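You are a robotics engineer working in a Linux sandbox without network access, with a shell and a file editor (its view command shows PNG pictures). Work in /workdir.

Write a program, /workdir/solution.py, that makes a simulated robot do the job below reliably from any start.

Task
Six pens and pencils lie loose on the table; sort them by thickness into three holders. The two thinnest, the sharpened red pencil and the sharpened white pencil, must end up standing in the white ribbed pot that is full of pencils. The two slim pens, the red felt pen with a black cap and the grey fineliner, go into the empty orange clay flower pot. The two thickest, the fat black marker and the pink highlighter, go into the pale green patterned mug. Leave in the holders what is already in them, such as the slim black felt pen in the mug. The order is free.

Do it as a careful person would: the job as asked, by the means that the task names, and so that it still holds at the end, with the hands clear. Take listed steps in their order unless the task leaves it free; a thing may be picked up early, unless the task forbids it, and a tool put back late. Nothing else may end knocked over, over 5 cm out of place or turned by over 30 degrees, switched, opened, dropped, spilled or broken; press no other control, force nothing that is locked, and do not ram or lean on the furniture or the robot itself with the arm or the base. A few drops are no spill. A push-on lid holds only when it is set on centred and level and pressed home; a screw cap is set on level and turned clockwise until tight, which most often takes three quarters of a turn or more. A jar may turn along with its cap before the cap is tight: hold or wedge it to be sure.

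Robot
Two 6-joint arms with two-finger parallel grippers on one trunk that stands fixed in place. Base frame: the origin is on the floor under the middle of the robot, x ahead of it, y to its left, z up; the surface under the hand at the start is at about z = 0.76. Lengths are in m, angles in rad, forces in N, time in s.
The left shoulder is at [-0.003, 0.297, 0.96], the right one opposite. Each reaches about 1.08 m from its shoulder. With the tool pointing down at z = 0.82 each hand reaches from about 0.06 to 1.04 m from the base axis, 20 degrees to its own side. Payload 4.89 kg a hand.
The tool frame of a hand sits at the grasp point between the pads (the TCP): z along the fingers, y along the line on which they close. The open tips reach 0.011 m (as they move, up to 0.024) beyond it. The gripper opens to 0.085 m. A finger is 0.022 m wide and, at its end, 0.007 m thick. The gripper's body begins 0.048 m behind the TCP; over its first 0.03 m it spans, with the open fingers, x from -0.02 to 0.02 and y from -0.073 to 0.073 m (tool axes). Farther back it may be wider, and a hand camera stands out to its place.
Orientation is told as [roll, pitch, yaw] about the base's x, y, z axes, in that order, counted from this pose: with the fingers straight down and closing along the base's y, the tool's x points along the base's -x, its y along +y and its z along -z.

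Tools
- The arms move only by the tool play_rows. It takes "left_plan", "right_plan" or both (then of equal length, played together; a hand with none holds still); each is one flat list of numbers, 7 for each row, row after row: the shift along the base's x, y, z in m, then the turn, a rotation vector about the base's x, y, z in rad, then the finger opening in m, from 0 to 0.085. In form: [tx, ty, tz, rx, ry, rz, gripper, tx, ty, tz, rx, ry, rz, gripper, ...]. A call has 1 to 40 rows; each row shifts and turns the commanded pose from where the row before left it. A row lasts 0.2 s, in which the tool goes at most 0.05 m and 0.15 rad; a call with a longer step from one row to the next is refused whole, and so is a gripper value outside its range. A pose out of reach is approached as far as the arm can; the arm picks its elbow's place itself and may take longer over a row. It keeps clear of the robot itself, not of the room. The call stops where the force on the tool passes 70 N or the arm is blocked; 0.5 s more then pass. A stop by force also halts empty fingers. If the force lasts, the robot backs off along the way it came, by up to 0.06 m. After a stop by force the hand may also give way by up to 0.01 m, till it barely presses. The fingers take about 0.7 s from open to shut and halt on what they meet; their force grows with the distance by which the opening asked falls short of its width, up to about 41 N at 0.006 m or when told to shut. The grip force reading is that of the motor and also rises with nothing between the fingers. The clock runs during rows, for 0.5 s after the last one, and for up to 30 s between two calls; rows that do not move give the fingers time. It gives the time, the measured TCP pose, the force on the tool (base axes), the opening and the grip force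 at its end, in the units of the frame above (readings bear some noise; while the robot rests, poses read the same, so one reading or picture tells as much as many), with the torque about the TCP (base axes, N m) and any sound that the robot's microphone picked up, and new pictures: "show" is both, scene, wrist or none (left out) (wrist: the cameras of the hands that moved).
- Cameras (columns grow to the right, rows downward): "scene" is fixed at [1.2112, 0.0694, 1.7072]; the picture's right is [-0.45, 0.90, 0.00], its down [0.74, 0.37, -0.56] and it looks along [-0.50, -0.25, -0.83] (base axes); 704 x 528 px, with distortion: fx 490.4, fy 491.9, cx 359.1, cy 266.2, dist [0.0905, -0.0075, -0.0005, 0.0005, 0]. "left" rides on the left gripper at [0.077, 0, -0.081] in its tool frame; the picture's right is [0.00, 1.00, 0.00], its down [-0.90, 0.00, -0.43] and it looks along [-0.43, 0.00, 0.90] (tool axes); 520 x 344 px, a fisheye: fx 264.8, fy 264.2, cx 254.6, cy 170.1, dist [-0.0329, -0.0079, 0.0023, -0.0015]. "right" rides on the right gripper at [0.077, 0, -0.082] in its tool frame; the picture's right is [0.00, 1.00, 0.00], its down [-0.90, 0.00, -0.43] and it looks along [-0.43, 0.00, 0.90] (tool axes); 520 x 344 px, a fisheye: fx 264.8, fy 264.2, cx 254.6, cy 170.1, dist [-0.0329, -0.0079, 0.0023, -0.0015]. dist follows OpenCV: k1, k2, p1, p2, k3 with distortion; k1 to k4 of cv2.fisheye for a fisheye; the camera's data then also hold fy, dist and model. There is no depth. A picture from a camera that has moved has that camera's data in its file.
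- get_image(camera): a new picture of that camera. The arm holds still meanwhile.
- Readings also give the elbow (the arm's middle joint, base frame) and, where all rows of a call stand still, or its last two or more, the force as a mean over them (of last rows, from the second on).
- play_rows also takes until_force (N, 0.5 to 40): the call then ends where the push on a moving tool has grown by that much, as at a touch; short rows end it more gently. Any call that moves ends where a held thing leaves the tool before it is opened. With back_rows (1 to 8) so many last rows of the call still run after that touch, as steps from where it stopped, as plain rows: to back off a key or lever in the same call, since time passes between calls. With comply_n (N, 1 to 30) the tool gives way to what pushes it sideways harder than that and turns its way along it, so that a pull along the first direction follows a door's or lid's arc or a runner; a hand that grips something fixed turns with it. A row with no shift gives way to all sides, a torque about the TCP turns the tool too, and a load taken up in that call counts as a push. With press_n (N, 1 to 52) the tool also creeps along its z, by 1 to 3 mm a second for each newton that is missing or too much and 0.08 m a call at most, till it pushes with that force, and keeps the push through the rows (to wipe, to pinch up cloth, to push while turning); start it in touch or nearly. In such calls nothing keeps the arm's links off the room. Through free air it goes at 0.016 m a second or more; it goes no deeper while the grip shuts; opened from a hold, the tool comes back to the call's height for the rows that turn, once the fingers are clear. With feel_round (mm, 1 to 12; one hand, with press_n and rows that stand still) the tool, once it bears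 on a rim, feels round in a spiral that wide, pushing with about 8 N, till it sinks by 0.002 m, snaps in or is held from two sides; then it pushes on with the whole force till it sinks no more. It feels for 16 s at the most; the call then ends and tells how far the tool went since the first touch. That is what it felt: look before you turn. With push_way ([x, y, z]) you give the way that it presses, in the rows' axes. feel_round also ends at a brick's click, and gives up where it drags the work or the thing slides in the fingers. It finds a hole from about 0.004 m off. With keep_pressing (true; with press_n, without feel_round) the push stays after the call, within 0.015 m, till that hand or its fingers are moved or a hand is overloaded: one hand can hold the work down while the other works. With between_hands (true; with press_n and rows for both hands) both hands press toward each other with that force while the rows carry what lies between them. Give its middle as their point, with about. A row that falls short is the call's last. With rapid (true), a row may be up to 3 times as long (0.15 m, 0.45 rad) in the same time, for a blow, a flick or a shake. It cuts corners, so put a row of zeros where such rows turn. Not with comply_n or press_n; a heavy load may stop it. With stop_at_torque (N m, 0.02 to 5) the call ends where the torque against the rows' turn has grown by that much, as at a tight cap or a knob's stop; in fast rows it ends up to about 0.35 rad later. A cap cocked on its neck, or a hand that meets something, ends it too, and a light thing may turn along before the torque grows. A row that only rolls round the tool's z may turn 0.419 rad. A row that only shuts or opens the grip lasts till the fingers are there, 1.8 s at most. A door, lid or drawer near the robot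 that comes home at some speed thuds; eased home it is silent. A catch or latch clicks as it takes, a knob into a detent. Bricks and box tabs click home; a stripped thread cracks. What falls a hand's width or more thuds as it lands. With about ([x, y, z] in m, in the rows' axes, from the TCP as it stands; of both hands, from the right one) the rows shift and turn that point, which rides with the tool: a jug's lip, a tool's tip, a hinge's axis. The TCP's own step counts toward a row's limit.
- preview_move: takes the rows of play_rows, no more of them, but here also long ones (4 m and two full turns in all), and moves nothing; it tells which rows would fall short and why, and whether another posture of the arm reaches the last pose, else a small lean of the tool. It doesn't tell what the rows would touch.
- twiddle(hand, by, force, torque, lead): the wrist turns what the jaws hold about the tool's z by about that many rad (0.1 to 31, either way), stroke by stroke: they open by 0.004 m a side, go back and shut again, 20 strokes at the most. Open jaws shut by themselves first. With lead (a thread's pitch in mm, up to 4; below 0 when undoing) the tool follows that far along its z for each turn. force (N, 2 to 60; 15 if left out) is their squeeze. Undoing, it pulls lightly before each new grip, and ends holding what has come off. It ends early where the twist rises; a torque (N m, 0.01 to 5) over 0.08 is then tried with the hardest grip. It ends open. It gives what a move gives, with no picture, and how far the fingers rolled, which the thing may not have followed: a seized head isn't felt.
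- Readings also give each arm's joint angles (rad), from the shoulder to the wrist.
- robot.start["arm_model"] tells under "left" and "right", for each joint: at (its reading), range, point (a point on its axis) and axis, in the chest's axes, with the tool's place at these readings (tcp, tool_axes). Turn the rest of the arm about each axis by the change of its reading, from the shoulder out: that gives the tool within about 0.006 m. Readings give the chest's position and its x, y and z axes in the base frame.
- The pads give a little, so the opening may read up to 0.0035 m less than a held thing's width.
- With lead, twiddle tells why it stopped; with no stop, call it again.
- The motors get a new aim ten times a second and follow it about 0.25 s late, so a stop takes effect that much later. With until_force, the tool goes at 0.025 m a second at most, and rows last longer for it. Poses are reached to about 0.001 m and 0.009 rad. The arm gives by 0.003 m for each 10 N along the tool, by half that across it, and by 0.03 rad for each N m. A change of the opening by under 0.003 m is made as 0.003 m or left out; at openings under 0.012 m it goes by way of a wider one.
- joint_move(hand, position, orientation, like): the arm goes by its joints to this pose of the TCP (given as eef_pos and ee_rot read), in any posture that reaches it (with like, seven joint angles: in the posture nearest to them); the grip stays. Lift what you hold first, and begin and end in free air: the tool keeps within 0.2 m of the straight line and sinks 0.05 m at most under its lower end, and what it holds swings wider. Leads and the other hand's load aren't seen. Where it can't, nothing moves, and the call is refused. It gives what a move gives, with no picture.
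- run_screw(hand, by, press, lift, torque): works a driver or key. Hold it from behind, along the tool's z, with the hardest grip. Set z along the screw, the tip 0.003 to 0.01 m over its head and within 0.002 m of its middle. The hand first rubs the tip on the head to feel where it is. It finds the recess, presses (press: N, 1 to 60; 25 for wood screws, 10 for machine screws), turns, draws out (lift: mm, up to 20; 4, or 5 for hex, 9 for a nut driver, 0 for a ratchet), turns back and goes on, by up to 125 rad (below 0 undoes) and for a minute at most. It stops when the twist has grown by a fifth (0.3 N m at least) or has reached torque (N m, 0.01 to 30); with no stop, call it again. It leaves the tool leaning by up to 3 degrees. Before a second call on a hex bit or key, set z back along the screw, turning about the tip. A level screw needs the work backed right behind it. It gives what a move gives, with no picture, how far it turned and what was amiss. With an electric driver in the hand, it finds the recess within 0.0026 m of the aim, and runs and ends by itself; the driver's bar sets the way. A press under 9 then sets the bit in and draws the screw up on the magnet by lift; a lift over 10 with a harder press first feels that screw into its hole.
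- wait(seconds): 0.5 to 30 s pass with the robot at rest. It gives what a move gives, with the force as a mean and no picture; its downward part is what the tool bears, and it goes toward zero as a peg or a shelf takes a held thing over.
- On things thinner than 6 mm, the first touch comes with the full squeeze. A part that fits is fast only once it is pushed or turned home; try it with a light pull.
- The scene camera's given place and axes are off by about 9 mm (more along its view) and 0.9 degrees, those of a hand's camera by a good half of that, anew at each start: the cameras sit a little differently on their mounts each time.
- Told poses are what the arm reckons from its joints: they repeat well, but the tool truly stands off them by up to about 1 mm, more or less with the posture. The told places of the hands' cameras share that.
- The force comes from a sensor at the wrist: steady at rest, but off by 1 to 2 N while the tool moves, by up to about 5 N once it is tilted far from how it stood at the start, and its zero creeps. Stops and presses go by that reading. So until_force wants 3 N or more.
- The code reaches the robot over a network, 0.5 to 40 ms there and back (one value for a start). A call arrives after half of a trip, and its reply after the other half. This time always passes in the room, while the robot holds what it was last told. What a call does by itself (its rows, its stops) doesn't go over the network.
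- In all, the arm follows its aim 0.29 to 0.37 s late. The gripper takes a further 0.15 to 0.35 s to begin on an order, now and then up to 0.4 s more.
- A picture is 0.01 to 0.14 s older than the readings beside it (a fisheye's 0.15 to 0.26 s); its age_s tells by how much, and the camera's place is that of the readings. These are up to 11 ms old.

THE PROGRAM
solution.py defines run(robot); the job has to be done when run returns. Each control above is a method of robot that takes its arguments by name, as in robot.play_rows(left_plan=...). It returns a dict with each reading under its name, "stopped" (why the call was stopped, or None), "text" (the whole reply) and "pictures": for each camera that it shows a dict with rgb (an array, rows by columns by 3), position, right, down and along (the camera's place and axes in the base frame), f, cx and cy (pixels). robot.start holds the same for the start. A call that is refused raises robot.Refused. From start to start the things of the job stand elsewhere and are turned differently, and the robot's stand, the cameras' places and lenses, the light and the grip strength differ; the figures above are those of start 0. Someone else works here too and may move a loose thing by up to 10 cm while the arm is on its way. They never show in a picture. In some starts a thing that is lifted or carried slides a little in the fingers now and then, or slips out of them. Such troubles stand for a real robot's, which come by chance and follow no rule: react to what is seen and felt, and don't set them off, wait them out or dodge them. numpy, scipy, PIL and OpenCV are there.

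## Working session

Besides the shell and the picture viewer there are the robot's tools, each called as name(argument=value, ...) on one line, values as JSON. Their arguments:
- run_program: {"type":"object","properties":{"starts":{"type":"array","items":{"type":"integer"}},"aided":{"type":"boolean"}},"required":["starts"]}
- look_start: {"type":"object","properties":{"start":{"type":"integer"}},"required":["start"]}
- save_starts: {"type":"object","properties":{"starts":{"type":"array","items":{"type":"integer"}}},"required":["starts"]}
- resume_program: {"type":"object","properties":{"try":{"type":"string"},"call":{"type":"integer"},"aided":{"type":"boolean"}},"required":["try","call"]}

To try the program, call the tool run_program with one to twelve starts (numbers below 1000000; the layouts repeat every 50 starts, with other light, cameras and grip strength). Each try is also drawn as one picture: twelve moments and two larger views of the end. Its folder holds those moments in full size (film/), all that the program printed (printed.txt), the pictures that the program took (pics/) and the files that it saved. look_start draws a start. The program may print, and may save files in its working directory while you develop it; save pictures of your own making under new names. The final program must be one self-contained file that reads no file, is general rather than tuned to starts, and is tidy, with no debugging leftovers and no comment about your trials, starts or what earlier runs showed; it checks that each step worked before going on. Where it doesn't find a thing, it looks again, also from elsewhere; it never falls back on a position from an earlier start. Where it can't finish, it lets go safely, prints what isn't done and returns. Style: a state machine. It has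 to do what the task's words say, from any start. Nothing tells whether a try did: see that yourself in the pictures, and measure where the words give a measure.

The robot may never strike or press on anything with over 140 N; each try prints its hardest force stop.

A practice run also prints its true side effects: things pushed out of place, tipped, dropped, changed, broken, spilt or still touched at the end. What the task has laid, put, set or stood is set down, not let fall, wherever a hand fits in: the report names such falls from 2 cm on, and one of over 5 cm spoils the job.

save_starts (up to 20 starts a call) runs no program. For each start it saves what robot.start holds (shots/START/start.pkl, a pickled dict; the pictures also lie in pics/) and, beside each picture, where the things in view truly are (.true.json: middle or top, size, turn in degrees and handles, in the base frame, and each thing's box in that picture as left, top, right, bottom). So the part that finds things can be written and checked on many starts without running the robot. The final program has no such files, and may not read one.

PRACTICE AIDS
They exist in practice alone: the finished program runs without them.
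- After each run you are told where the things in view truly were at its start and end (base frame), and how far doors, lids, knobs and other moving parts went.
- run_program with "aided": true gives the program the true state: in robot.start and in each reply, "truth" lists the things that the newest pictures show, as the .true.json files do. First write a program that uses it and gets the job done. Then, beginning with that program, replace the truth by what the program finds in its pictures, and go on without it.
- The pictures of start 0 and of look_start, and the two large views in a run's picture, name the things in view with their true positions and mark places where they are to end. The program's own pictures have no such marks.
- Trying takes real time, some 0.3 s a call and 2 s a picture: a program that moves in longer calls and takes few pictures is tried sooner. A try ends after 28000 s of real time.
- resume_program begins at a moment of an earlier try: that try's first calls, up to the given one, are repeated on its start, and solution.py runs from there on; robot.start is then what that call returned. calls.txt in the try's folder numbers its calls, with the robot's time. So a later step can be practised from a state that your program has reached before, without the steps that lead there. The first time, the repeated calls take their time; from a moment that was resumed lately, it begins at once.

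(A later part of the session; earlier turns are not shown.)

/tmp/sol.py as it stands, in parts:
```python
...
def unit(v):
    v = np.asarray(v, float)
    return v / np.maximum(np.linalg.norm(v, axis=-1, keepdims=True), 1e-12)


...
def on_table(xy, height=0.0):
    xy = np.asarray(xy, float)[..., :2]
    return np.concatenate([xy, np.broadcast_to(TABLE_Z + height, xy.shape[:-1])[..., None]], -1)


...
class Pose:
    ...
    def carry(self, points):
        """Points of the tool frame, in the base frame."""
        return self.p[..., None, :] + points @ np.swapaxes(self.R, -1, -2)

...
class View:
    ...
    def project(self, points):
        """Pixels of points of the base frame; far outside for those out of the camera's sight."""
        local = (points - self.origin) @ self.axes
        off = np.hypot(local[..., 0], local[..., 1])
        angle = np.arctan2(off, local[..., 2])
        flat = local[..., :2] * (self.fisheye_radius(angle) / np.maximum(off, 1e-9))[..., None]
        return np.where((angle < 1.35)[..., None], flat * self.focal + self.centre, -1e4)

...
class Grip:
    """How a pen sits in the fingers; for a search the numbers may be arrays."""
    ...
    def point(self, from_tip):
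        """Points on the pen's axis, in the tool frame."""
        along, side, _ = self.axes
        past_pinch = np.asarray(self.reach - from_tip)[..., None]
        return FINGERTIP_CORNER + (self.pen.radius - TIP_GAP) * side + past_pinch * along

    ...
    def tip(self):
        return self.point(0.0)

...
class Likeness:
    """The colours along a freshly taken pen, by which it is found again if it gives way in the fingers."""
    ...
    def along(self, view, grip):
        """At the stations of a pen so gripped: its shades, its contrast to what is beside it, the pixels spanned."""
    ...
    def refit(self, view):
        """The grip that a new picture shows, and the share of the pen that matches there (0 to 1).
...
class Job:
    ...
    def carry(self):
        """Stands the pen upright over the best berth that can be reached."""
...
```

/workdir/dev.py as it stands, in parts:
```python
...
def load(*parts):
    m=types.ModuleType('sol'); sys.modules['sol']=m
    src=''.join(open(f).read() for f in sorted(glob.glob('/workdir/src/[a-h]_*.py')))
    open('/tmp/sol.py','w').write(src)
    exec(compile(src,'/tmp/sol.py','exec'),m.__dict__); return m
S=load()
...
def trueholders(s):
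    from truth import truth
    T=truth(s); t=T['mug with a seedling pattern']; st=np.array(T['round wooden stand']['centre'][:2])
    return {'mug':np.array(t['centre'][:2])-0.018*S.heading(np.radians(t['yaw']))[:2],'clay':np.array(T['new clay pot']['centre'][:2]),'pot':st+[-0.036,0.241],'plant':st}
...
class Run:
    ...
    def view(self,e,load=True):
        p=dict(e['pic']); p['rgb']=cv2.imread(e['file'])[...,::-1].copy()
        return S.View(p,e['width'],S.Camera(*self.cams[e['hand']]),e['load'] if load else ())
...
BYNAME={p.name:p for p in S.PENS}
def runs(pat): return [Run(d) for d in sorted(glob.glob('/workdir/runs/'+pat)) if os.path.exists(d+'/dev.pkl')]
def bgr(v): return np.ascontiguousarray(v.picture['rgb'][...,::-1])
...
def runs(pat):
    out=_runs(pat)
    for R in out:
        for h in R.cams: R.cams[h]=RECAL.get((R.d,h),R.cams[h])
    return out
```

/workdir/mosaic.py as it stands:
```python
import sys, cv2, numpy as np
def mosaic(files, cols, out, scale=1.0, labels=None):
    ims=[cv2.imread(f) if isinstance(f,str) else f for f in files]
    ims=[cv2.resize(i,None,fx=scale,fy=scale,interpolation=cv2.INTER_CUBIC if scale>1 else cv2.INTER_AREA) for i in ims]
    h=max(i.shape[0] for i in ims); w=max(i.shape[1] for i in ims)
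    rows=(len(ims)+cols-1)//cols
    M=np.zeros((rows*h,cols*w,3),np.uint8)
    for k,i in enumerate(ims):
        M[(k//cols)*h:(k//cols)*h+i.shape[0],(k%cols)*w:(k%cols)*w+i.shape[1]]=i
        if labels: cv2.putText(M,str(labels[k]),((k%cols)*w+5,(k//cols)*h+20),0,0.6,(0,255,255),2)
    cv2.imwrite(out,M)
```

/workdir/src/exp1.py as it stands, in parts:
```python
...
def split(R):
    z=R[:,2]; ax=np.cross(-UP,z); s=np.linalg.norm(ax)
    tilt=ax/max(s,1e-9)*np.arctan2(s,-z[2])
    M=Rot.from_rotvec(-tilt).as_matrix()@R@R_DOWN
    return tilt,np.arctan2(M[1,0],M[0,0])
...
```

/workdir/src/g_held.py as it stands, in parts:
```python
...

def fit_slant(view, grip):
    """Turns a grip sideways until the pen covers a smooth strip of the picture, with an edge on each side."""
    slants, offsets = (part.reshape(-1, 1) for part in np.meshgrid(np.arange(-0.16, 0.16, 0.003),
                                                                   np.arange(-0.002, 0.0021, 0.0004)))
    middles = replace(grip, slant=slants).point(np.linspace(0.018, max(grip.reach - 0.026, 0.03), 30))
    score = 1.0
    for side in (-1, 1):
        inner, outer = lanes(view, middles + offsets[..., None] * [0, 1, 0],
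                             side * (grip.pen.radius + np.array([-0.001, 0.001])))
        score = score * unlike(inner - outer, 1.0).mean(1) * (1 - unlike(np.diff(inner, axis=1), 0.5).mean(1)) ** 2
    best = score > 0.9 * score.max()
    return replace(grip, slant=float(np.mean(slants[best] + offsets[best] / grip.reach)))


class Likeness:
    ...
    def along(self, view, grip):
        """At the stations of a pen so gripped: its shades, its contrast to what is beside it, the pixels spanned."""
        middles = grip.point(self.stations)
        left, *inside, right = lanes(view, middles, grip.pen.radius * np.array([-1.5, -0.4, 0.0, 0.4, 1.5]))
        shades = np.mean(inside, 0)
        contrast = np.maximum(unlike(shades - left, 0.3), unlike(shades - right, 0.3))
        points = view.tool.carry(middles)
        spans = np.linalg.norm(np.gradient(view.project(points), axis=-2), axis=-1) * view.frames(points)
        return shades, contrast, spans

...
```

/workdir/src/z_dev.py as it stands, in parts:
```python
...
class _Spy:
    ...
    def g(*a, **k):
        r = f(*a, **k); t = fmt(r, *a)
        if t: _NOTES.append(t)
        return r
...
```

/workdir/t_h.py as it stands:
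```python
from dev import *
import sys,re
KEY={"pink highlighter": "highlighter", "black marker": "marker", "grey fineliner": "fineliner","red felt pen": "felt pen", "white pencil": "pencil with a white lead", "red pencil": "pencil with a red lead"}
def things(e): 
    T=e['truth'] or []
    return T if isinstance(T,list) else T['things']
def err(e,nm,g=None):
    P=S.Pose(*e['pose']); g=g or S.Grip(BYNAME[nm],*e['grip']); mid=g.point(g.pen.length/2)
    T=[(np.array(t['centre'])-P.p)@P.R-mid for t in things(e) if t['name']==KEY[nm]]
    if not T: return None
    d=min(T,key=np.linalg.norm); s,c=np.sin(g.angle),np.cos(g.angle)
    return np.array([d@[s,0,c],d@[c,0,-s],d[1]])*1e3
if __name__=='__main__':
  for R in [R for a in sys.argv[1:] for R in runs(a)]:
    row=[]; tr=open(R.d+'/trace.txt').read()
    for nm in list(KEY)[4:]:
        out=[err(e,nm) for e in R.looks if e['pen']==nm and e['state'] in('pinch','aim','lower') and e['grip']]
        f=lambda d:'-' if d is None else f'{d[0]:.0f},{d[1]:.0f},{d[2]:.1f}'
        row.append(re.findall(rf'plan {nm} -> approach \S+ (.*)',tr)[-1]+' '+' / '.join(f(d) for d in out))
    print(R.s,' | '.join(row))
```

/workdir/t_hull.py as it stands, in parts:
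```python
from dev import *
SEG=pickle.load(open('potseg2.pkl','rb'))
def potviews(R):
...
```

```bash
cd /workdir; cat src/f_plans.py; cat t_held.py t_pot.py; ls runs/012_start18 runs/012_start18/pics | head -120
```

```text
# ---------------------------------------------------------------------------------- grips and plans

TIP_GAP = 0.001             # between the fingertips' lowest corner and the table, once they are shut
GRIP_ANGLES = {45: 0.0, 38: 0.15, 55: 0.15, 65: 0.4, 32: 0.5}      # degrees, and how much each is disliked


def shortfall(gap, wanted):
    return np.maximum(1 - gap / wanted, 0.0) ** 2


@dataclass(frozen=True)
class Grip:
    """How a pen sits in the fingers; for a search the numbers may be arrays."""
    pen: Pen
    angle: float            # from the tool's z toward its x
    reach: float            # from the pinch to the end that goes first, the tip
    slant: float = 0.0      # out of the plane of the pads

    @property
    def axes(self):
        """Toward the tip, toward the camera's side of the pen, and across it; in the tool frame."""
        angle, slant = np.broadcast_arrays(self.angle, self.slant)
        along = np.stack([np.sin(angle) * np.cos(slant), np.sin(slant), np.cos(angle) * np.cos(slant)], -1)
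        side = np.stack([np.cos(angle), np.zeros_like(angle), -np.sin(angle)], -1)
        return along, side, np.cross(along, side)

    def point(self, from_tip):
        """Points on the pen's axis, in the tool frame."""
        along, side, _ = self.axes
        past_pinch = np.asarray(self.reach - from_tip)[..., None]
        return FINGERTIP_CORNER + (self.pen.radius - TIP_GAP) * side + past_pinch * along

    @property
    def tip(self):
        return self.point(0.0)

    @property
    def balls(self):
        centres = self.point(np.linspace(0.0, self.pen.length, 24))
        return np.c_[centres, np.full(len(centres), self.pen.radius)]

    def pose(self, tip, toward_tip, hand_side):
        """The tool's pose that puts the tip at a point, with the hand on one side of the pen."""
        turn = np.stack([toward_tip, hand_side, np.cross(toward_tip, hand_side)], -1) @ np.array(self.axes)
        return Pose(tip - turn @ self.tip, turn)


@dataclass
class Pick:
    """A way to take a lying pen: by the end that its axis points to (0) or the other (1), off that axis by skew."""
    grip: Grip
    end: int
    skew: float

    @property
    def opening(self):
        return 2 * self.grip.pen.radius + 0.018

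    def pose(self, lying):
        pen, azimuth = self.grip.pen, lying.azimuth + (1 - self.end) * np.pi
        pinch = on_table(lying.xy, pen.radius) + (pen.length / 2 - self.grip.reach) * heading(azimuth)
        toward_tip = heading(azimuth + self.skew)
        return self.grip.pose(pinch + self.grip.reach * toward_tip, toward_tip, UP)


LOOK_HEIGHT = 0.11


def plan_picks(body, hand, pen, lying, table, columns):
    """The ways in which this hand can take the pen, as (cost, pick), best first."""
    free, picks = table.free_space(pen, lying), []
    for (degrees, dislike), end, skew in product(GRIP_ANGLES.items(), (0, 1), (0.0, -0.14, 0.14)):
        pick = Pick(Grip(pen, np.radians(degrees), pen.length - pen.tails[end]), end, skew)
        poses = pick.pose(lying).shifted(np.array([[0.0], [0.05], [LOOK_HEIGHT]]) * UP)
        gap = body.clearance(hand, poses, columns, pick.opening, table=False).min()
        centres, radii, slack = body.balls(hand, poses, pick.opening)
        lowest = centres[0, :, 2] - radii - TABLE_Z
        aside = table.at(free, centres[:1, :, :2], outside=1.0)[0] - radii
        litter = (shortfall(np.maximum(aside, 0), 0.01) * ramp(lowest, 0.06, 0.0)).max()
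        if gap > 0.004 and slack.min() > 0.04 and lowest[radii > 0.03].min() > 0.03:
            cost = dislike + (0.8 if pen.sharpened else 0.1) * end + 2 * abs(skew) + 3 * litter + 2 * shortfall(gap, 0.04)
            picks.append((cost + shortfall(slack.min(), 0.15), pick))
    return sorted(picks, key=lambda entry: entry[0])


@dataclass
class Berth:
    """Where a pen is to stand: the place of its tip on the floor, its upward axis and the hand's side of it."""
    foot: np.ndarray
    up: np.ndarray
    side: np.ndarray
    depth: float            # from where the tip is clear of everything in the holder to the floor
    cost: float

    def pose(self, grip, raised=0.0):
        return grip.pose(self.foot + raised * self.up, -self.up, self.side)

    def entry(self, grip):
        return self.pose(grip, self.depth)


def release_opening(pen):
    return 2 * pen.radius + 0.008


def free_lines(pen, contents):
    """The lines down to a holder's floor that keep the pen best clear: their feet, axes and costs."""
    holder = pen.holder
    feet, ups = standing_lines(holder, 0.003, (5, 9, 13, 18, 24))
    at_rim = feet + ups * (holder.rim - FLOOR_HEIGHT) / ups[:, 2:]
    foot_gap, rim_gap = (holder.room(p[:, 2]) - np.hypot(p[:, 0], p[:, 1]) - pen.radius for p in (feet, at_rim))
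    fits = (foot_gap > 0.002) & (rim_gap > 0.005)
    feet, ups, at_rim, foot_gap, rim_gap = (a[fits] for a in (feet, ups, at_rim, foot_gap, rim_gap))
    line = feet[:, None] + np.arange(0.004, 0.2, 0.005)[:, None] * ups[:, None]
    flank = unit(np.cross(ups, UP))
    crowding = np.max([contents.at(contents.crowding, line + pen.radius * side[:, None]).sum(1)
                       for side in (flank, -flank, np.cross(ups, flank), np.cross(flank, ups))], 0)
    ahead = dot(at_rim, unit(ups * [1, 1, 0]))
    topple = np.sqrt(ahead ** 2 + holder.inner ** 2 - dot(at_rim[:, :2], at_rim[:, :2])) - ahead - pen.radius
    cost = 0.5 * crowding + shortfall(foot_gap, 0.008) + 2 * shortfall(rim_gap, 0.013) + 10 * topple
    best = np.argsort(cost)[:min(np.sum(cost < cost.min() + 3.0), 2500)]
    return feet[best], ups[best], cost[best]


def plan_berths(body, hand, grip, xy, contents, lines, columns):
    """The ways in which this hand can stand the gripped pen on one of the lines, best first."""
    holder, opening = grip.pen.holder, release_opening(grip.pen)
    sides = heading(np.radians(np.arange(0, 360, 15.0)))
    feet, ups, cost = (np.repeat(part, len(sides), 0) for part in lines)
    feet, sides = on_table(xy) + feet, np.tile(sides, (len(lines[0]), 1))
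    sides = unit(sides - dot(sides, ups)[:, None] * ups)
    poses = grip.pose(feet, -ups, sides)
    fingers = hand_balls(opening)
    fingers = fingers[fingers[:, 2] > -0.04]
    offsets = poses.carry(fingers[:, :3]) - on_table(xy)
    slack = body.arms[hand].solve(poses)[1]
    rough = cost + 3 * shortfall((holder.wall_gap(offsets) - fingers[:, 3]).min(1), 0.01) + 100 * (slack < 0.04)
    rough += shortfall((contents.at(contents.distance, offsets) - fingers[:, 3]).min(1), 0.008)
    short_list = np.argsort(rough)[:5000]
    poses, feet, ups, sides, cost, slack = (part[short_list] for part in (poses, feet, ups, sides, cost, slack))

    depths = (holder.top + 0.012 - FLOOR_HEIGHT) / ups[:, 2]
    centres, radii, _ = body.balls(hand, poses, opening, NO_LOAD)
    offsets = centres - on_table(xy)
    wall = (holder.wall_gap(offsets) - radii).min(1)
    gaps = contents.at(contents.distance, offsets) - radii
    touch = np.where(np.abs(offsets[..., :2]).max(-1) < contents.SPAN, gaps, 1.0).min(1)
    room = body.clearance(hand, poses, columns, opening, NO_LOAD)
    for share in (0.5, 1.0):
        raised = poses.shifted(share * depths[:, None] * ups)
        room = np.minimum(room, body.clearance(hand, raised, columns, opening, grip.balls))
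        slack = np.minimum(slack, body.arms[hand].solve(raised)[1])
    cost = cost + 3 * shortfall(wall, 0.01) + shortfall(touch, 0.008) + 2 * shortfall(room, 0.035)
    cost = np.where((wall > 0.002) & (room > 0.008) & (slack > 0.04), cost + shortfall(slack, 0.2), np.inf)
    return [Berth(feet[i], ups[i], sides[i], depths[i], cost[i]) for i in np.argsort(cost)[:40] if cost[i] < np.inf]


def camera_poses(target, outward, distances, aim):
    """Poses, of all rolls, whose camera sees the target along a ray given in the tool frame."""
    def frames(rays, rolls):
        first = unit(np.cross(rays, [0.0, 1.0, 0.0]))
        side = np.cos(rolls)[..., None] * first + np.sin(rolls)[..., None] * np.cross(rays, first)
        return np.stack([side, np.cross(rays, side), rays], -1)

    index, rolls, distances = np.array(list(product(range(len(outward)), np.radians(np.arange(0, 360, 20.0)),
                                                    distances))).T
    outward = outward[index.astype(int)]
    axes = frames(-outward, rolls) @ frames(unit(aim), np.array(0.0)).T
    return Pose(target + outward * distances[:, None] - axes @ LENS, axes), outward, distances


from t_h import *
E={}; bad=[]
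for R in [R for a in sys.argv[1:] for R in runs(a)]:
    for nm in KEY:
        L=[e for e in R.looks if e['pen']==nm and e['state'] in('pinch','aim')][:3]
        g=S.Grip(BYNAME[nm],*L[0]['grip']); K=S.Likeness(R.view(L[0]),g); e0=err(L[0],nm)
        for k in (1,2):
            e=L[k]; v=R.view(e); f,m=K.refit(v); e['pose']=(v.tool.p,v.tool.R); a,b=err(e,nm),err(e,nm,f)
            give=((f.angle-g.angle)*g.reach+f.reach-g.reach)*1e3
            a=np.zeros(3) if a is None else a; b=np.zeros(3) if b is None else b
            E.setdefault((nm,k),[]).append((give,m,a[1],b[1],a[0],b[0]))
            if abs(give)>9 or m<.5: bad.append((R,e,f,give,m))
for k,v in E.items():
    v=np.array(v); print(k,'give %.1f sd %.1f [%.0f %.0f] match min %.2f | side rms %.1f -> %.1f  along %.1f -> %.1f'%(v[:,0].mean(),v[:,0].std(),v[:,0].min(),v[:,0].max(),v[:,1].min(),*np.sqrt((v[:,2:]**2).mean(0))))
ims=[]
for R,e,f,give,m in bad[:16]:
    v=R.view(e); im=bgr(v).copy()
    for s in np.linspace(0,f.reach,7): cv2.circle(im,tuple(map(int,v.project(v.tool.carry(f.point(s)[None]))[0])),2,(0,255,0),-1)
    im=cv2.resize(im[:300,195:315],None,fx=1.45,fy=1.45); cv2.putText(im,f'{R.s} {give:.0f} {m:.2f}',(2,420),0,.5,(255,0,255),1); ims.append(im)
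print(len(bad))
if ims: mosaic(ims,8,'v/x.png',1)
from dev import *
from t_h import things,KEY
import sys
P=pickle.load(open('potp.pkl','rb')); SEG=pickle.load(open('potseg.pkl','rb'))
def segdist(a,b,c,d):
    s=np.linspace(0,1,90)[:,None]; D=np.linalg.norm((a+s*(b-a))[:,None]-(c+s*(d-c))[None],axis=-1); i=np.unravel_index(D.argmin(),D.shape); return D.min(),(a+s[i[0]]*(b-a))[2]
if __name__=='__main__':
  for R in [R for a in sys.argv[1:] for R in runs(a)]:
    o=S.on_table(trueholders(R.s%50)['pot']); out=[]; last={}
    for nm in('white pencil','red pencil'):
        L=[e for e in R.looks if e['state']=='lower' and e['pen']==nm]
        if not L: continue
        b=L[0]; up=b['berth'][2]; g=S.Grip(BYNAME[nm],*b['grip']); Pq=S.Pose(*b['berth'][:2]); tip=Pq.carry(g.tip[None])[0]-o
        mv={}
        for c in R.calls:
            if c['truth'] and b['n']-4<=c['n']<=b['n']+16:
                for t in things(c):
                    if t['name'] in P:
                        d=np.linalg.norm(np.array(t['centre'])-o-P[t['name']][0][0])*1e3
                        if d>2.5 and abs(d-last.get(t['name'],0))>2.5: mv.setdefault(t['name'].replace('pencil','').replace(' with a','').replace('lead','').replace('graphite','').strip(),[]).append(f"{d:.0f}@{c['n']-b['n']}"); last[t['name']]=d
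        D=min((*segdist(tip,tip+up*0.19,*SEG[k]),k) for k in SEG)
        fin=[t for c in R.calls if c['truth'] for t in things(c) if t['name']==KEY[nm]]
        tilt=np.degrees(np.arccos(np.clip((fin[-1]['centre'][2]-0.7665)/(g.pen.length/2),0,1))) if fin else -1
        out.append(f"{nm[0]} ({tip[0]*1e3:.0f},{tip[1]*1e3:.0f}) t{np.degrees(np.arccos(up[2])):.0f} a{np.degrees(np.arctan2(up[1],up[0])):.0f} gap{D[0]*1e3-7:.0f} end{tilt:.0f} "+' '.join(k+':'+','.join(v) for k,v in mv.items()))
    print(R.s,' | '.join(out))
runs/012_start18:
calls.txt
dev.pkl
film
film.png
pics
printed.txt
solution.py
trace.txt

runs/012_start18/pics:
000_left.json
000_left.png
000_right.json
000_right.png
000_scene.json
000_scene.png
002_left.json
002_left.png
004_left.json
004_left.png
007_left.json
007_left.png
009_left.json
009_left.png
013_right.json
013_right.png
015_right.json
015_right.png
017_right.json
017_right.png
020_right.json
020_right.png
023_right.json
023_right.png
026_right.json
026_right.png
028_right.json
028_right.png
031_right.json
031_right.png
033_right.json
033_right.png
039_right.json
039_right.png
043_right.json
043_right.png
045_right.json
045_right.png
054_right.json
054_right.png
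056_right.json
056_right.png
059_right.json
059_right.png
062_right.json
062_right.png
064_right.json
064_right.png
070_right.json
070_right.png
074_right.json
074_right.png
076_right.json
076_right.png
085_right.json
085_right.png
087_right.json
087_right.png
089_right.json
089_right.png
092_right.json
092_right.png
094_right.json
094_right.png
096_right.json
096_right.png
099_right.json
099_right.png
101_right.json
101_right.png
107_right.json
107_right.png
110_right.json
110_right.png
113_right.json
113_right.png
121_right.json
121_right.png
124_right.json
124_right.png
126_right.json
126_right.png
128_right.json
128_right.png
130_right.json
130_right.png
136_right.json
136_right.png
140_right.json
140_right.png
142_right.json
142_right.png
150_right.json
150_right.png
152_right.json
152_right.png
155_right.json
155_right.png
158_left.json
158_left.png
161_left.json
161_left.png
163_left.json
163_left.png
165_left.json
165_left.png
167_left.json
167_left.png
171_left.json
```

```bash
cd /workdir; cat > t_x.py <<'E'
from dev import *
R=runs('012_start18')[0]
L=[e for e in R.looks if e['pen']=='red pencil' and e['state'] in('pinch','sight')]
ims=[]
for e in L[:4]+L[-2:]:
    v=R.view(e); im=bgr(v).copy(); g=S.Grip(BYNAME['red pencil'],*e['grip'])
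    if e['state']=='pinch': K=S.Likeness(v,g); f=K.grip; m=0
    else: f,m=K.refit(v)
    print(e['state'],m,v.shades[...,0].mean(), np.round(K.along(v,f)[0][::15],2).tolist(), np.round(K.along(v,f)[1][::15],2))
    for s in np.linspace(0,f.reach,7): cv2.circle(im,tuple(map(int,v.project(v.tool.carry(f.point(s)[None]))[0])),1,(0,255,0),-1)
    ims.append(im)
mosaic(ims,2,'v/x.png',1.3)
E
python3 t_x.py
```

```text
pinch 0 -0.2951935 [[0.11999999731779099, -0.07000000029802322, 0.09000000357627869], [0.07000000029802322, 0.03999999910593033, 0.10999999940395355], [-1.1299999952316284, 1.1299999952316284, 0.15000000596046448], [-1.0800000429153442, 1.059999942779541, 0.12999999523162842], [-1.059999942779541, 1.0499999523162842, 0.14000000059604645], [-1.0299999713897705, 0.9900000095367432, 0.15000000596046448], [-0.9399999976158142, 0.9399999976158142, 0.12999999523162842], [-0.9599999785423279, 0.9399999976158142, 0.14000000059604645], [-1.0299999713897705, 0.9599999785423279, 0.12999999523162842]] [0.87 0.91 1.   1.   1.   1.   1.   1.   1.  ]
sight 0.3349043474491551 -0.46460852 [[-0.009999999776482582, -0.05000000074505806, 0.05000000074505806], [0.029999999329447746, 0.05000000074505806, 0.09000000357627869], [-1.840000033378601, 1.7200000286102295, 0.28999999165534973], [-1.809999942779541, 1.690000057220459, 0.33000001311302185], [-1.8799999952316284, 1.7400000095367432, 0.3199999928474426], [-1.9299999475479126, 1.7799999713897705, 0.3400000035762787], [-2.009999990463257, 1.8600000143051147, 0.3799999952316284], [-2.049999952316284, 1.8700000047683716, 0.3799999952316284], [-2.109999895095825, 1.8899999856948853, 0.4000000059604645]] [1.   0.99 1.   1.   1.   1.   1.   1.   1.  ]
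pinch 0 -0.2935559 [[0.10999999940395355, -0.07000000029802322, 0.09000000357627869], [-0.0, 0.11999999731779099, 0.10999999940395355], [-1.1699999570846558, 1.159999966621399, 0.15000000596046448], [-1.1100000143051147, 1.1100000143051147, 0.1599999964237213], [-1.0399999618530273, 1.0299999713897705, 0.14000000059604645], [-0.949999988079071, 0.9399999976158142, 0.12999999523162842], [-0.9200000166893005, 0.9100000262260437, 0.11999999731779099], [-0.9399999976158142, 0.9100000262260437, 0.12999999523162842], [-1.059999942779541, 0.9900000095367432, 0.14000000059604645]] [0.83 0.95 1.   1.   1.   1.   1.   1.   1.  ]
sight 0.33578211982660544 -0.46303153 [[-0.019999999552965164, -0.05999999865889549, 0.07000000029802322], [-0.33000001311302185, 0.30000001192092896, 0.10000000149011612], [-1.8799999952316284, 1.7400000095367432, 0.3100000023841858], [-1.940000057220459, 1.7999999523162842, 0.33000001311302185], [-2.069999933242798, 1.909999966621399, 0.41999998688697815], [-2.0, 1.8200000524520874, 0.3700000047683716], [-1.9700000286102295, 1.7999999523162842, 0.3499999940395355], [-2.009999990463257, 1.8300000429153442, 0.33000001311302185], [-2.059999942779541, 1.8200000524520874, 0.3400000035762787]] [1.   0.99 1.   1.   1.   1.   1.   1.   1.  ]
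pinch 0 -0.293328 [[0.11999999731779099, -0.05999999865889549, 0.07999999821186066], [0.14000000059604645, -0.009999999776482582, 0.10000000149011612], [-1.1799999475479126, 1.190000057220459, 0.18000000715255737], [-1.059999942779541, 1.0800000429153442, 0.1599999964237213], [-1.0099999904632568, 1.0199999809265137, 0.15000000596046448], [-0.949999988079071, 0.949999988079071, 0.14000000059604645], [-0.9800000190734863, 0.9700000286102295, 0.14000000059604645], [-0.9399999976158142, 0.9300000071525574, 0.12999999523162842], [-1.0199999809265137, 0.9700000286102295, 0.14000000059604645]] [0.77 0.97 1.   1.   1.   1.   1.   1.   1.  ]
sight 0.25307950077808966 -0.46325663 [[-0.05999999865889549, -0.05000000074505806, 0.07000000029802322], [-0.019999999552965164, 0.05000000074505806, 0.07999999821186066], [-1.9900000095367432, 1.809999942779541, 0.3100000023841858], [-2.200000047683716, 2.009999990463257, 0.38999998569488525], [-2.2200000286102295, 2.0399999618530273, 0.4399999976158142], [-2.140000104904175, 1.9600000381469727, 0.4699999988079071], [-2.0199999809265137, 1.840000033378601, 0.36000001430511475], [-2.109999895095825, 1.899999976158142, 0.3700000047683716], [-2.2100000381469727, 1.9700000286102295, 0.4399999976158142]] [0.99 0.99 1.   1.   1.   1.   1.   1.   1.  ]
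```

View /workdir/v/x.png

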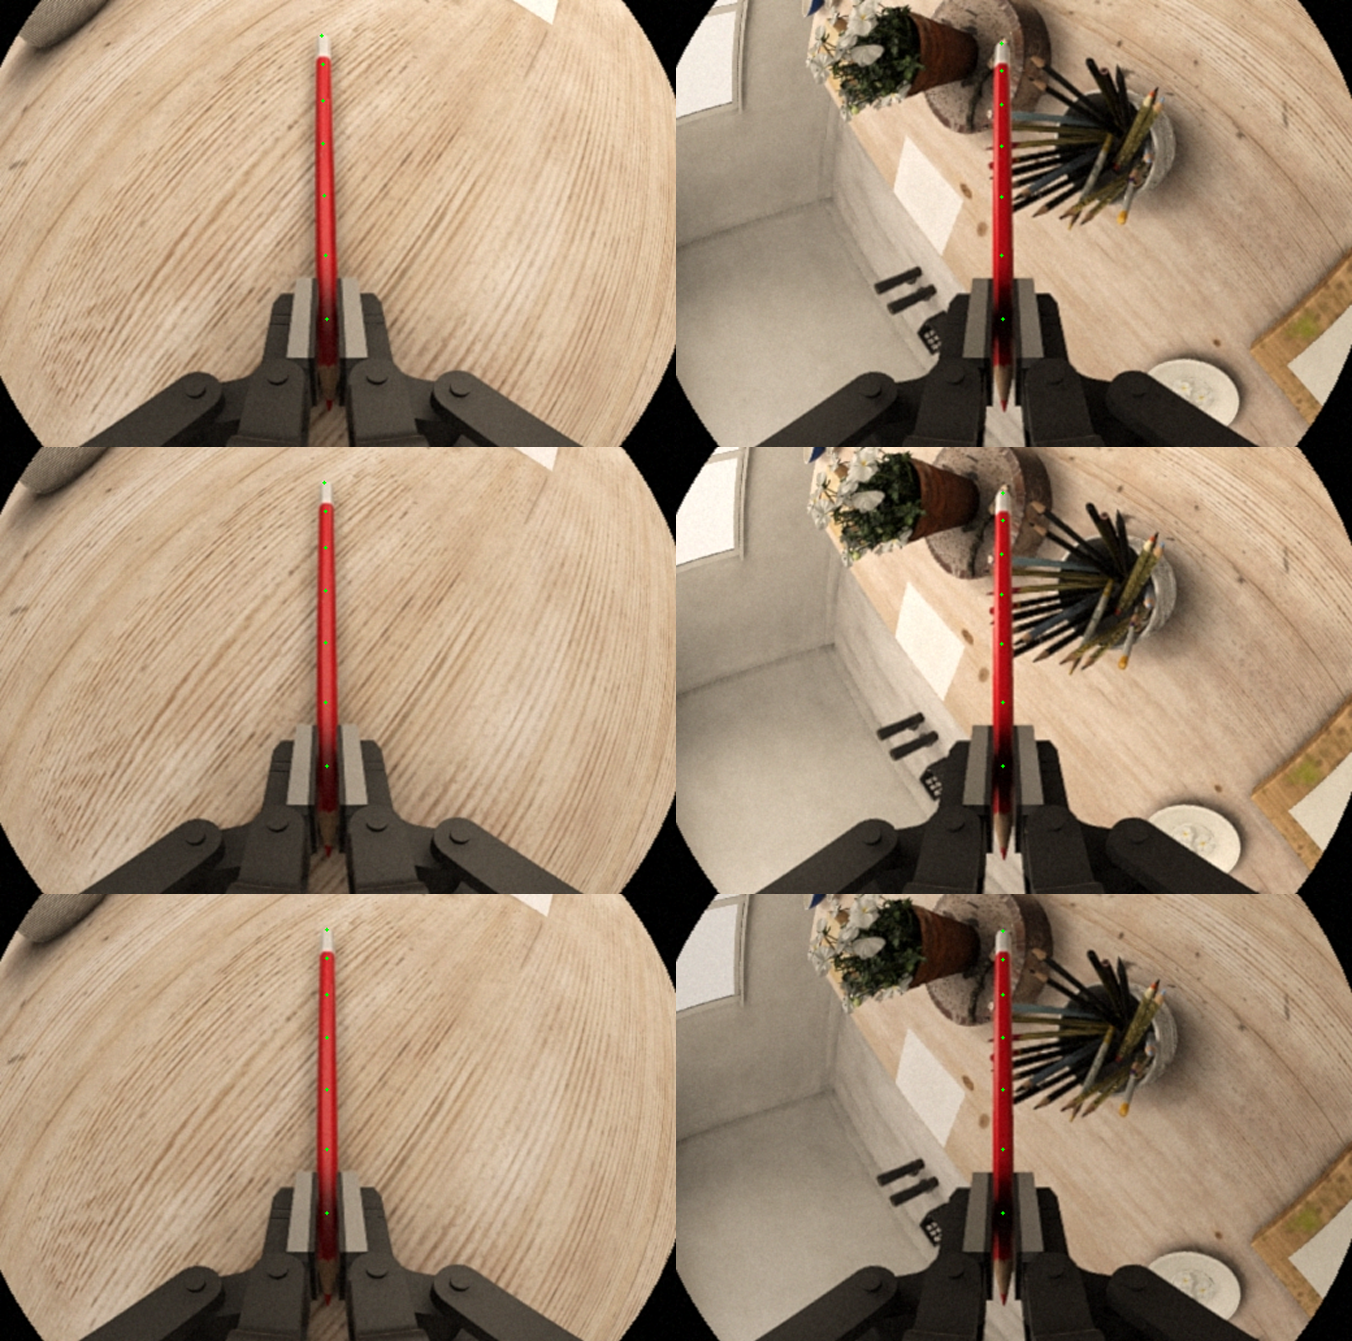

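```bash
cd /workdir; cat t_h.py | head -40; python3 t_held.py '009*' '01[012]*' 2>&1 | tail -14
python3 - <<'E'
s=open('src/g_held.py').read()
s=s.replace('''def fit_slant(''','''def matte(shades):
    """Shades in a form that a sheen changes little: the brightest channel, and the tint with its strength capped."""
    light, tint = shades[..., :1], shades[..., 1:]
    strength = np.linalg.norm(tint, axis=-1, keepdims=True)
    return np.concatenate([light + np.maximum(tint.max(-1, keepdims=True), 0), 0.6 * np.tanh(strength / 0.6) * unit(tint)], -1)


def fit_slant(''')
s=s.replace("return shades, contrast, spans","return matte(shades), contrast, spans")
open('src/g_held.py','w').write(s)
E
python3 t_held.py '009*' '01[012]*' 2>&1 | tail -14
```

```text
from dev import *
import sys,re
KEY={"pink highlighter": "highlighter", "black marker": "marker", "grey fineliner": "fineliner","red felt pen": "felt pen", "white pencil": "pencil with a white lead", "red pencil": "pencil with a red lead"}
def things(e): 
    T=e['truth'] or []
    return T if isinstance(T,list) else T['things']
def err(e,nm,g=None):
    P=S.Pose(*e['pose']); g=g or S.Grip(BYNAME[nm],*e['grip']); mid=g.point(g.pen.length/2)
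    T=[(np.array(t['centre'])-P.p)@P.R-mid for t in things(e) if t['name']==KEY[nm]]
    if not T: return None
    d=min(T,key=np.linalg.norm); s,c=np.sin(g.angle),np.cos(g.angle)
    return np.array([d@[s,0,c],d@[c,0,-s],d[1]])*1e3
if __name__=='__main__':
  for R in [R for a in sys.argv[1:] for R in runs(a)]:
    row=[]; tr=open(R.d+'/trace.txt').read()
    for nm in list(KEY)[4:]:
        out=[err(e,nm) for e in R.looks if e['pen']==nm and e['state'] in('pinch','aim','lower') and e['grip']]
        f=lambda d:'-' if d is None else f'{d[0]:.0f},{d[1]:.0f},{d[2]:.1f}'
        row.append(re.findall(rf'plan {nm} -> approach \S+ (.*)',tr)[-1]+' '+' / '.join(f(d) for d in out))
    print(R.s,' | '.join(row))
Traceback (most recent call last):
  File "/workdir/t_held.py", line 8, in <module>
    e=L[k]; v=R.view(e); f,m=K.refit(v); e['pose']=(v.tool.p,v.tool.R); a,b=err(e,nm),err(e,nm,f)
      ~^^^
IndexError: list index out of range
Traceback (most recent call last):
  File "/workdir/t_held.py", line 8, in <module>
    e=L[k]; v=R.view(e); f,m=K.refit(v); e['pose']=(v.tool.p,v.tool.R); a,b=err(e,nm),err(e,nm,f)
      ~^^^
IndexError: list index out of range
```

```bash
cd /workdir; cat > t_held.py <<'E'
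from t_h import *
E={}; bad=[]
for R in [R for a in sys.argv[1:] for R in runs(a)]:
    K=None
    for e in R.looks:
        nm=e['pen']
        if e['state']=='pinch': g=S.Grip(BYNAME[nm],*e['grip']); K=S.Likeness(R.view(e),g); k=0
        elif e['state'] in('sight','aim') and e['grip'] and K:
            k=min(k+1,2); v=R.view(e); f,m=K.refit(v); e['pose']=(v.tool.p,v.tool.R); a,b=err(e,nm,g),err(e,nm,f)
            give=((f.angle-g.angle)*g.reach+f.reach-g.reach)*1e3
            a=np.zeros(3) if a is None else a; b=np.zeros(3) if b is None else b
            E.setdefault((nm,k),[]).append((give,m,a[1],b[1],a[0],b[0]))
            if abs(give)>9 or m<.6: bad.append((R,e,f,give,m))
for k,v in E.items():
    v=np.array(v); print(k,len(v),'give %.1f sd %.1f [%.0f %.0f] match min %.2f | side rms %.1f -> %.1f  along %.1f -> %.1f'%(v[:,0].mean(),v[:,0].std(),v[:,0].min(),v[:,0].max(),v[:,1].min(),*np.sqrt((v[:,2:]**2).mean(0))))
ims=[]
for R,e,f,give,m in bad[:16]:
    v=R.view(e); im=bgr(v).copy()
    for s in np.linspace(0,f.reach,7): cv2.circle(im,tuple(map(int,v.project(v.tool.carry(f.point(s)[None]))[0])),2,(0,255,0),-1)
    im=cv2.resize(im[:300,195:315],None,fx=1.45,fy=1.45); cv2.putText(im,f'{R.s} {give:.0f} {m:.2f}',(2,420),0,.5,(255,0,255),1); ims.append(im)
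print(len(bad),[(R.s,e['pen'],round(g),round(m,2)) for R,e,f,g,m in bad])
if ims: mosaic(ims,8,'v/x.png',1)
E
python3 t_held.py '009*' '01[012]*' 2>&1 | tail -14; cp src/g_held.py /tmp/g_new.py; sed -i 's/return matte(shades), contrast/return shades, contrast/' src/g_held.py;  python3 t_held.py '009*' '01[012]*' 2>&1 | tail -14; cp /tmp/g_new.py src/g_held.py
```

```text
('pink highlighter', 1) 32 give 0.2 sd 0.1 [-0 0] match min 0.99 | side rms 0.7 -> 0.7  along 12.1 -> 12.3
('black marker', 1) 32 give -0.3 sd 1.2 [-4 1] match min 0.77 | side rms 0.9 -> 0.8  along 12.4 -> 12.5
('grey fineliner', 1) 32 give -0.4 sd 0.7 [-3 0] match min 0.92 | side rms 1.1 -> 1.1  along 4.4 -> 4.4
('red felt pen', 1) 32 give -0.5 sd 1.1 [-5 0] match min 0.70 | side rms 1.2 -> 1.0  along 5.1 -> 5.2
('white pencil', 1) 32 give -0.6 sd 1.5 [-5 0] match min 0.79 | side rms 1.5 -> 1.2  along 1.8 -> 1.7
('red pencil', 1) 36 give -1.0 sd 2.3 [-10 0] match min 0.94 | side rms 1.3 -> 1.0  along 2.0 -> 2.0
('red pencil', 2) 6 give -3.8 sd 6.3 [-17 0] match min 0.97 | side rms 1.3 -> 0.8  along 1.2 -> 1.2
('pink highlighter', 2) 6 give 0.2 sd 0.0 [0 0] match min 1.00 | side rms 1.1 -> 1.1  along 14.7 -> 14.9
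('black marker', 2) 6 give -1.8 sd 3.8 [-10 0] match min 0.92 | side rms 2.1 -> 1.0  along 15.5 -> 15.6
('grey fineliner', 2) 6 give -0.2 sd 0.0 [-0 -0] match min 0.98 | side rms 1.0 -> 0.9  along 5.6 -> 5.6
('red felt pen', 2) 6 give -1.0 sd 1.9 [-5 0] match min 0.71 | side rms 1.8 -> 1.2  along 6.2 -> 6.3
('white pencil', 2) 6 give 0.1 sd 0.1 [-0 0] match min 0.90 | side rms 1.3 -> 1.3  along 1.9 -> 1.9
3 [(18, 'red pencil', -10, np.float64(0.99)), (18, 'red pencil', -17, np.float64(0.99)), (627, 'black marker', -10, np.float64(0.92))]
('pink highlighter', 1) 32 give 0.0 sd 0.5 [-2 1] match min 0.82 | side rms 0.7 -> 0.7  along 12.1 -> 12.3
('black marker', 1) 32 give -0.4 sd 1.0 [-4 1] match min 0.77 | side rms 0.9 -> 0.8  along 12.4 -> 12.4
('grey fineliner', 1) 32 give -0.4 sd 0.8 [-3 0] match min 0.92 | side rms 1.1 -> 1.1  along 4.4 -> 4.4
('red felt pen', 1) 32 give -0.8 sd 1.3 [-6 0] match min 0.62 | side rms 1.2 -> 1.0  along 5.1 -> 5.2
('white pencil', 1) 32 give -0.7 sd 1.6 [-5 0] match min 0.78 | side rms 1.5 -> 1.2  along 1.8 -> 1.8
('red pencil', 1) 36 give -1.4 sd 2.7 [-12 1] match min 0.25 | side rms 1.3 -> 1.0  along 2.0 -> 2.0
('red pencil', 2) 6 give -4.4 sd 6.9 [-18 1] match min 0.71 | side rms 1.3 -> 0.7  along 1.2 -> 1.2
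('pink highlighter', 2) 6 give 0.1 sd 0.2 [-0 0] match min 0.91 | side rms 1.1 -> 1.1  along 14.7 -> 14.8
('black marker', 2) 6 give -1.8 sd 3.8 [-10 0] match min 0.91 | side rms 2.1 -> 1.0  along 15.5 -> 15.6
('grey fineliner', 2) 6 give -0.2 sd 0.0 [-0 -0] match min 0.98 | side rms 1.0 -> 0.9  along 5.6 -> 5.6
('red felt pen', 2) 6 give -1.5 sd 1.8 [-5 -0] match min 0.70 | side rms 1.8 -> 1.1  along 6.2 -> 6.2
('white pencil', 2) 6 give -0.0 sd 0.2 [-0 0] match min 0.90 | side rms 1.3 -> 1.3  along 1.9 -> 1.9
8 [(18, 'red pencil', -12, np.float64(0.91)), (18, 'red pencil', -18, np.float64(0.86)), (18, 'red pencil', -5, np.float64(0.33)), (18, 'red pencil', -7, np.float64(0.34)), (18, 'red pencil', -4, np.float64(0.36)), (18, 'red pencil', 0, np.float64(0.35)), (18, 'red pencil', 0, np.float64(0.25)), (627, 'black marker', -10, np.float64(0.91))]
```

```bash
cd /workdir; cat > t_pot.py <<'E'
from dev import *
from t_h import things,KEY
import sys
P=pickle.load(open('potp.pkl','rb')); SEG=pickle.load(open('potseg2.pkl','rb'))
def segdist(a,b,c,d):
    s=np.linspace(0,1,90)[:,None]; D=np.linalg.norm((a+s*(b-a))[:,None]-(c+s*(d-c))[None],axis=-1); i=np.unravel_index(D.argmin(),D.shape); return D.min(),(a+s[i[0]]*(b-a))[2]
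if __name__=='__main__':
  for R in [R for a in sys.argv[1:] for R in runs(a)]:
    o=S.on_table(trueholders(R.s%50)['pot']); out=[]; last={}
    for nm in('white pencil','red pencil'):
        L=[e for e in R.looks if e['state']=='lower' and e['pen']==nm]
        if not L: continue
        b=L[-1]; up=b['berth'][2]; g=S.Grip(BYNAME[nm],*b['grip']); tip=b['berth'][0]-o
        mv={}
        for c in R.calls:
            if c['truth'] and b['n']-4<=c['n']<=b['n']+16:
                for t in things(c):
                    if t['name'] in P:
                        d=np.linalg.norm(np.array(t['centre'])-o-P[t['name']][0][0])*1e3
                        if d>2.5 and abs(d-last.get(t['name'],0))>2.5: mv.setdefault(t['name'].replace('pencil','').replace(' with a','').replace('lead','').replace('graphite','').strip(),[]).append(f"{d:.0f}@{c['n']-b['n']}"); last[t['name']]=d
        D=min((*segdist(tip,tip+up*0.19,*SEG[k][:2]),k) for k in SEG)
        fin=[t for c in R.calls if c['truth'] for t in things(c) if t['name']==KEY[nm]]
        tilt=np.degrees(np.arccos(np.clip((fin[-1]['centre'][2]-0.7665)/(g.pen.length/2),0,1))) if fin else -1
        c=(np.array(fin[-1]['centre'])-o)*1e3
        out.append(f"{nm[0]} ({tip[0]*1e3:.0f},{tip[1]*1e3:.0f}) t{np.degrees(np.arccos(up[2])):.0f} a{np.degrees(np.arctan2(up[1],up[0])):.0f} gap{D[0]*1e3-7:.0f} end{tilt:.0f} c({c[0]:.0f},{c[1]:.0f},{c[2]:.0f}) "+' '.join(k+':'+','.join(v) for k,v in mv.items()))
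    print(R.s,' | '.join(out))
E
python3 t_pot.py '012*'; python3 -c "
import pickle,numpy as np
np.set_printoptions(precision=3,suppress=True)
S=pickle.load(open('potseg2.pkl','rb'))
for k,v in S.items(): print(k,np.array(v[0]),np.array(v[1]))
"; grep -h "carry.*pencil" runs/012*/trace.txt
```

```text
11 w (4,27) t13 a49 gap2 end14 c(15,41,71)  | r (15,27) t9 a106 gap4 end11 c(11,39,93) 
18 w (12,24) t9 a85 gap3 end17 c(11,40,70) 
30323 w (11,28) t9 a85 gap3 end14 c(13,42,71)  | r (-1,31) t5 a60 gap2 end6 c(6,40,94) 
627 w (10,26) t9 a64 gap5 end10 c(17,41,72)  | r (-2,29) t9 a42 gap2 end32 c(34,31,81) grey:9@2
728 w (13,25) t9 a85 gap4 end14 c(11,42,71)  | r (-6,31) t9 a42 gap0 end6 c(9,40,94) 
9 w (12,25) t9 a85 gap4 end14 c(12,41,71)  | r (-7,28) t9 a42 gap2 end44 c(23,29,70) grey:10@2 brown:4@2
pencil with a black lead [-0.002 -0.02   0.008] [-0.072 -0.02   0.14 ]
pencil with a sky blue lead [-0.008  0.016  0.008] [-0.05   0.056  0.158]
pencil with a dark grey lead [-0.002 -0.007  0.007] [-0.068 -0.015  0.123]
pencil with a violet lead [-0.015  0.03   0.006] [-0.029  0.05   0.158]
hb graphite pencil [-0.    -0.013  0.004] [-0.048 -0.063  0.154]
nine-b graphite pencil [0.012 0.014 0.007] [-0.076 -0.016  0.123]
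pencil with a light blue lead [0.022 0.013 0.004] [-0.076  0.025  0.13 ]
pencil with a pale grey lead [ 0.002 -0.027  0.007] [ 0.004 -0.067  0.165]
two-b graphite pencil [ 0.026 -0.029  0.006] [ 0.04  -0.039  0.168]
pencil with a navy lead [ 0.011 -0.021  0.006] [ 0.019 -0.071  0.162]
charcoal pencil [ 0.039 -0.006  0.006] [ 0.055 -0.006  0.168]
pencil with a green lead [0.018 0.039 0.007] [-0.026  0.051  0.149]
ebony graphite pencil [ 0.034 -0.022  0.007] [ 0.044 -0.032  0.173]
pencil with an orange lead [ 0.034 -0.002  0.007] [-0.076  0.028  0.125]
pencil with a slate grey lead [ 0.021 -0.02   0.007] [ 0.053 -0.01   0.161]
four-b graphite pencil [ 0.031 -0.011  0.007] [ 0.055 -0.029  0.161]
eight-b graphite pencil [0.039 0.    0.006] [0.053 0.008 0.158]
pencil with a grey lead [0.029 0.03  0.006] [0.033 0.036 0.14 ]
pencil with a brown lead [0.03  0.022 0.008] [0.048 0.022 0.14 ]
pencil with a magenta lead [ 0.018 -0.023  0.007] [ 0.032 -0.057  0.163]
yellow [-0.001 -0.017  0.035] [0.069 0.033 0.124]
black2 [ 0.    -0.02   0.007] [-0.024 -0.072  0.119]
[155|267s] carry white pencil -> aim (0.7s) cost 2.08 up [0.15 0.17 0.97]
[186|325s] carry red pencil -> aim (0.9s) cost 3.25 up [-0.04  0.15  0.99]
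[154|275s] carry white pencil -> aim (0.8s) cost 1.53 up [0.01 0.16 0.99]
[154|267s] carry white pencil -> aim (0.8s) cost 1.47 up [0.01 0.16 0.99]
[185|324s] carry red pencil -> aim (0.8s) cost 2.56 up [0.04 0.08 1.  ]
[156|255s] carry white pencil -> aim (0.9s) cost 1.94 up [0.07 0.14 0.99]
[187|311s] carry red pencil -> aim (0.8s) cost 2.14 up [0.12 0.11 0.99]
[155|277s] carry white pencil -> aim (0.7s) cost 1.97 up [0.01 0.16 0.99]
[186|332s] carry red pencil -> aim (0.8s) cost 3.28 up [0.12 0.11 0.99]
[154|270s] carry white pencil -> aim (0.8s) cost 1.40 up [0.01 0.16 0.99]
[185|323s] carry red pencil -> aim (0.9s) cost 2.53 up [0.12 0.11 0.99]
```

```bash
cd /workdir; cat > t_fin.py <<'E'
from t_h import *
for R in [R for a in sys.argv[1:] for R in runs(a)]:
    H=trueholders(R.s%50); row=[]
    for nm,k in KEY.items():
        pen=BYNAME[nm]; o=H[{'mug':'mug','clay pot':'clay','white ribbed pot':'pot'}[pen.holder.name]]
        fin=[t for c in R.calls if c['truth'] for t in things(c) if t['name']==k]
        if not fin: row.append('-'); continue
        c=(np.array(fin[-1]['centre'])-S.on_table(o))*1e3
        row.append(f"{nm.split()[-1][:4]} r{np.hypot(*c[:2]):.0f} z{c[2]:.0f}")
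    print(R.s,' | '.join(row))
E
python3 t_fin.py '011*' '012*'; cat t_lines.py | head -40
```

```text
121 high r8 z68 | mark r12 z84 | fine r25 z67 | pen r32 z71 | penc r34 z62 | penc r37 z70
2222 high r24 z67 | mark r12 z72 | fine r19 z56 | pen r29 z61 | penc r42 z69 | penc r36 z70
30323 high r23 z67 | mark r14 z73 | fine r25 z67 | pen r27 z68 | penc r40 z68 | penc r49 z89
424 high r12 z48 | mark r25 z84 | fine r23 z66 | pen r30 z70 | penc r42 z69 | penc r46 z82
500525 high r2 z68 | mark r31 z84 | fine r23 z66 | pen r34 z71 | penc r41 z69 | penc r47 z83
627 high r13 z48 | mark r20 z84 | fine r25 z67 | pen r17 z73 | penc r41 z68 | penc r49 z91
728 high r13 z50 | mark r17 z84 | fine r27 z69 | pen r28 z69 | penc r25 z57 | penc r47 z83
9829 high r23 z66 | mark r19 z84 | fine r18 z56 | pen r24 z67 | penc r27 z56 | penc r35 z69
11 high r13 z48 | mark r17 z84 | fine r31 z70 | pen r33 z71 | penc r44 z71 | penc r41 z93
18 high r13 z49 | mark r13 z73 | fine r32 z70 | pen r32 z71 | penc r41 z70 | penc r314 z4
30323 high r9 z68 | mark r19 z84 | fine r32 z70 | pen r32 z71 | penc r44 z71 | penc r40 z94
627 high r21 z64 | mark r31 z84 | fine r27 z68 | pen r29 z70 | penc r44 z72 | penc r46 z81
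728 high r15 z51 | mark r26 z80 | fine r31 z70 | pen r32 z71 | penc r43 z71 | penc r41 z94
9 high r20 z64 | mark r21 z84 | fine r28 z68 | pen r32 z71 | penc r43 z71 | penc r37 z70
from t_hull import *
from t_pot import segdist
def show(L,off,n=0):
    f,u,c=(a[n] for a in L); f=f+np.r_[off,0]
    D=min((*segdist(f,f+u*0.19,*SEG[k]),k) for k in SEG)
    return f"({f[0]*1e3:.0f},{f[1]*1e3:.0f}) t{np.degrees(np.arccos(u[2])):.0f} a{np.degrees(np.arctan2(u[1],u[0])):.0f} c{c:.1f} gap{D[0]*1e3-7:.0f} {D[2].split()[-2][:5] if ' ' in D[2] else D[2]}"
if __name__=='__main__':
  for R in [R for a in sys.argv[1:] for R in runs(a)]:
    V,xy=potviews(R); o=trueholders(R.s%50)['pot']
    C=[S.Contents(S.PENCIL_POT,xy,v) for v in V[:2]]
    out=[show(S.free_lines(S.PENS[4],C[0]),xy-o),show(S.free_lines(S.PENS[5],C[1]),xy-o)]
    C[1].filled=(C[0].filled+C[1].filled)/2; C[1].digest(); out.append(show(S.free_lines(S.PENS[5],C[1]),xy-o))
    print(R.s,' | '.join(out))
```

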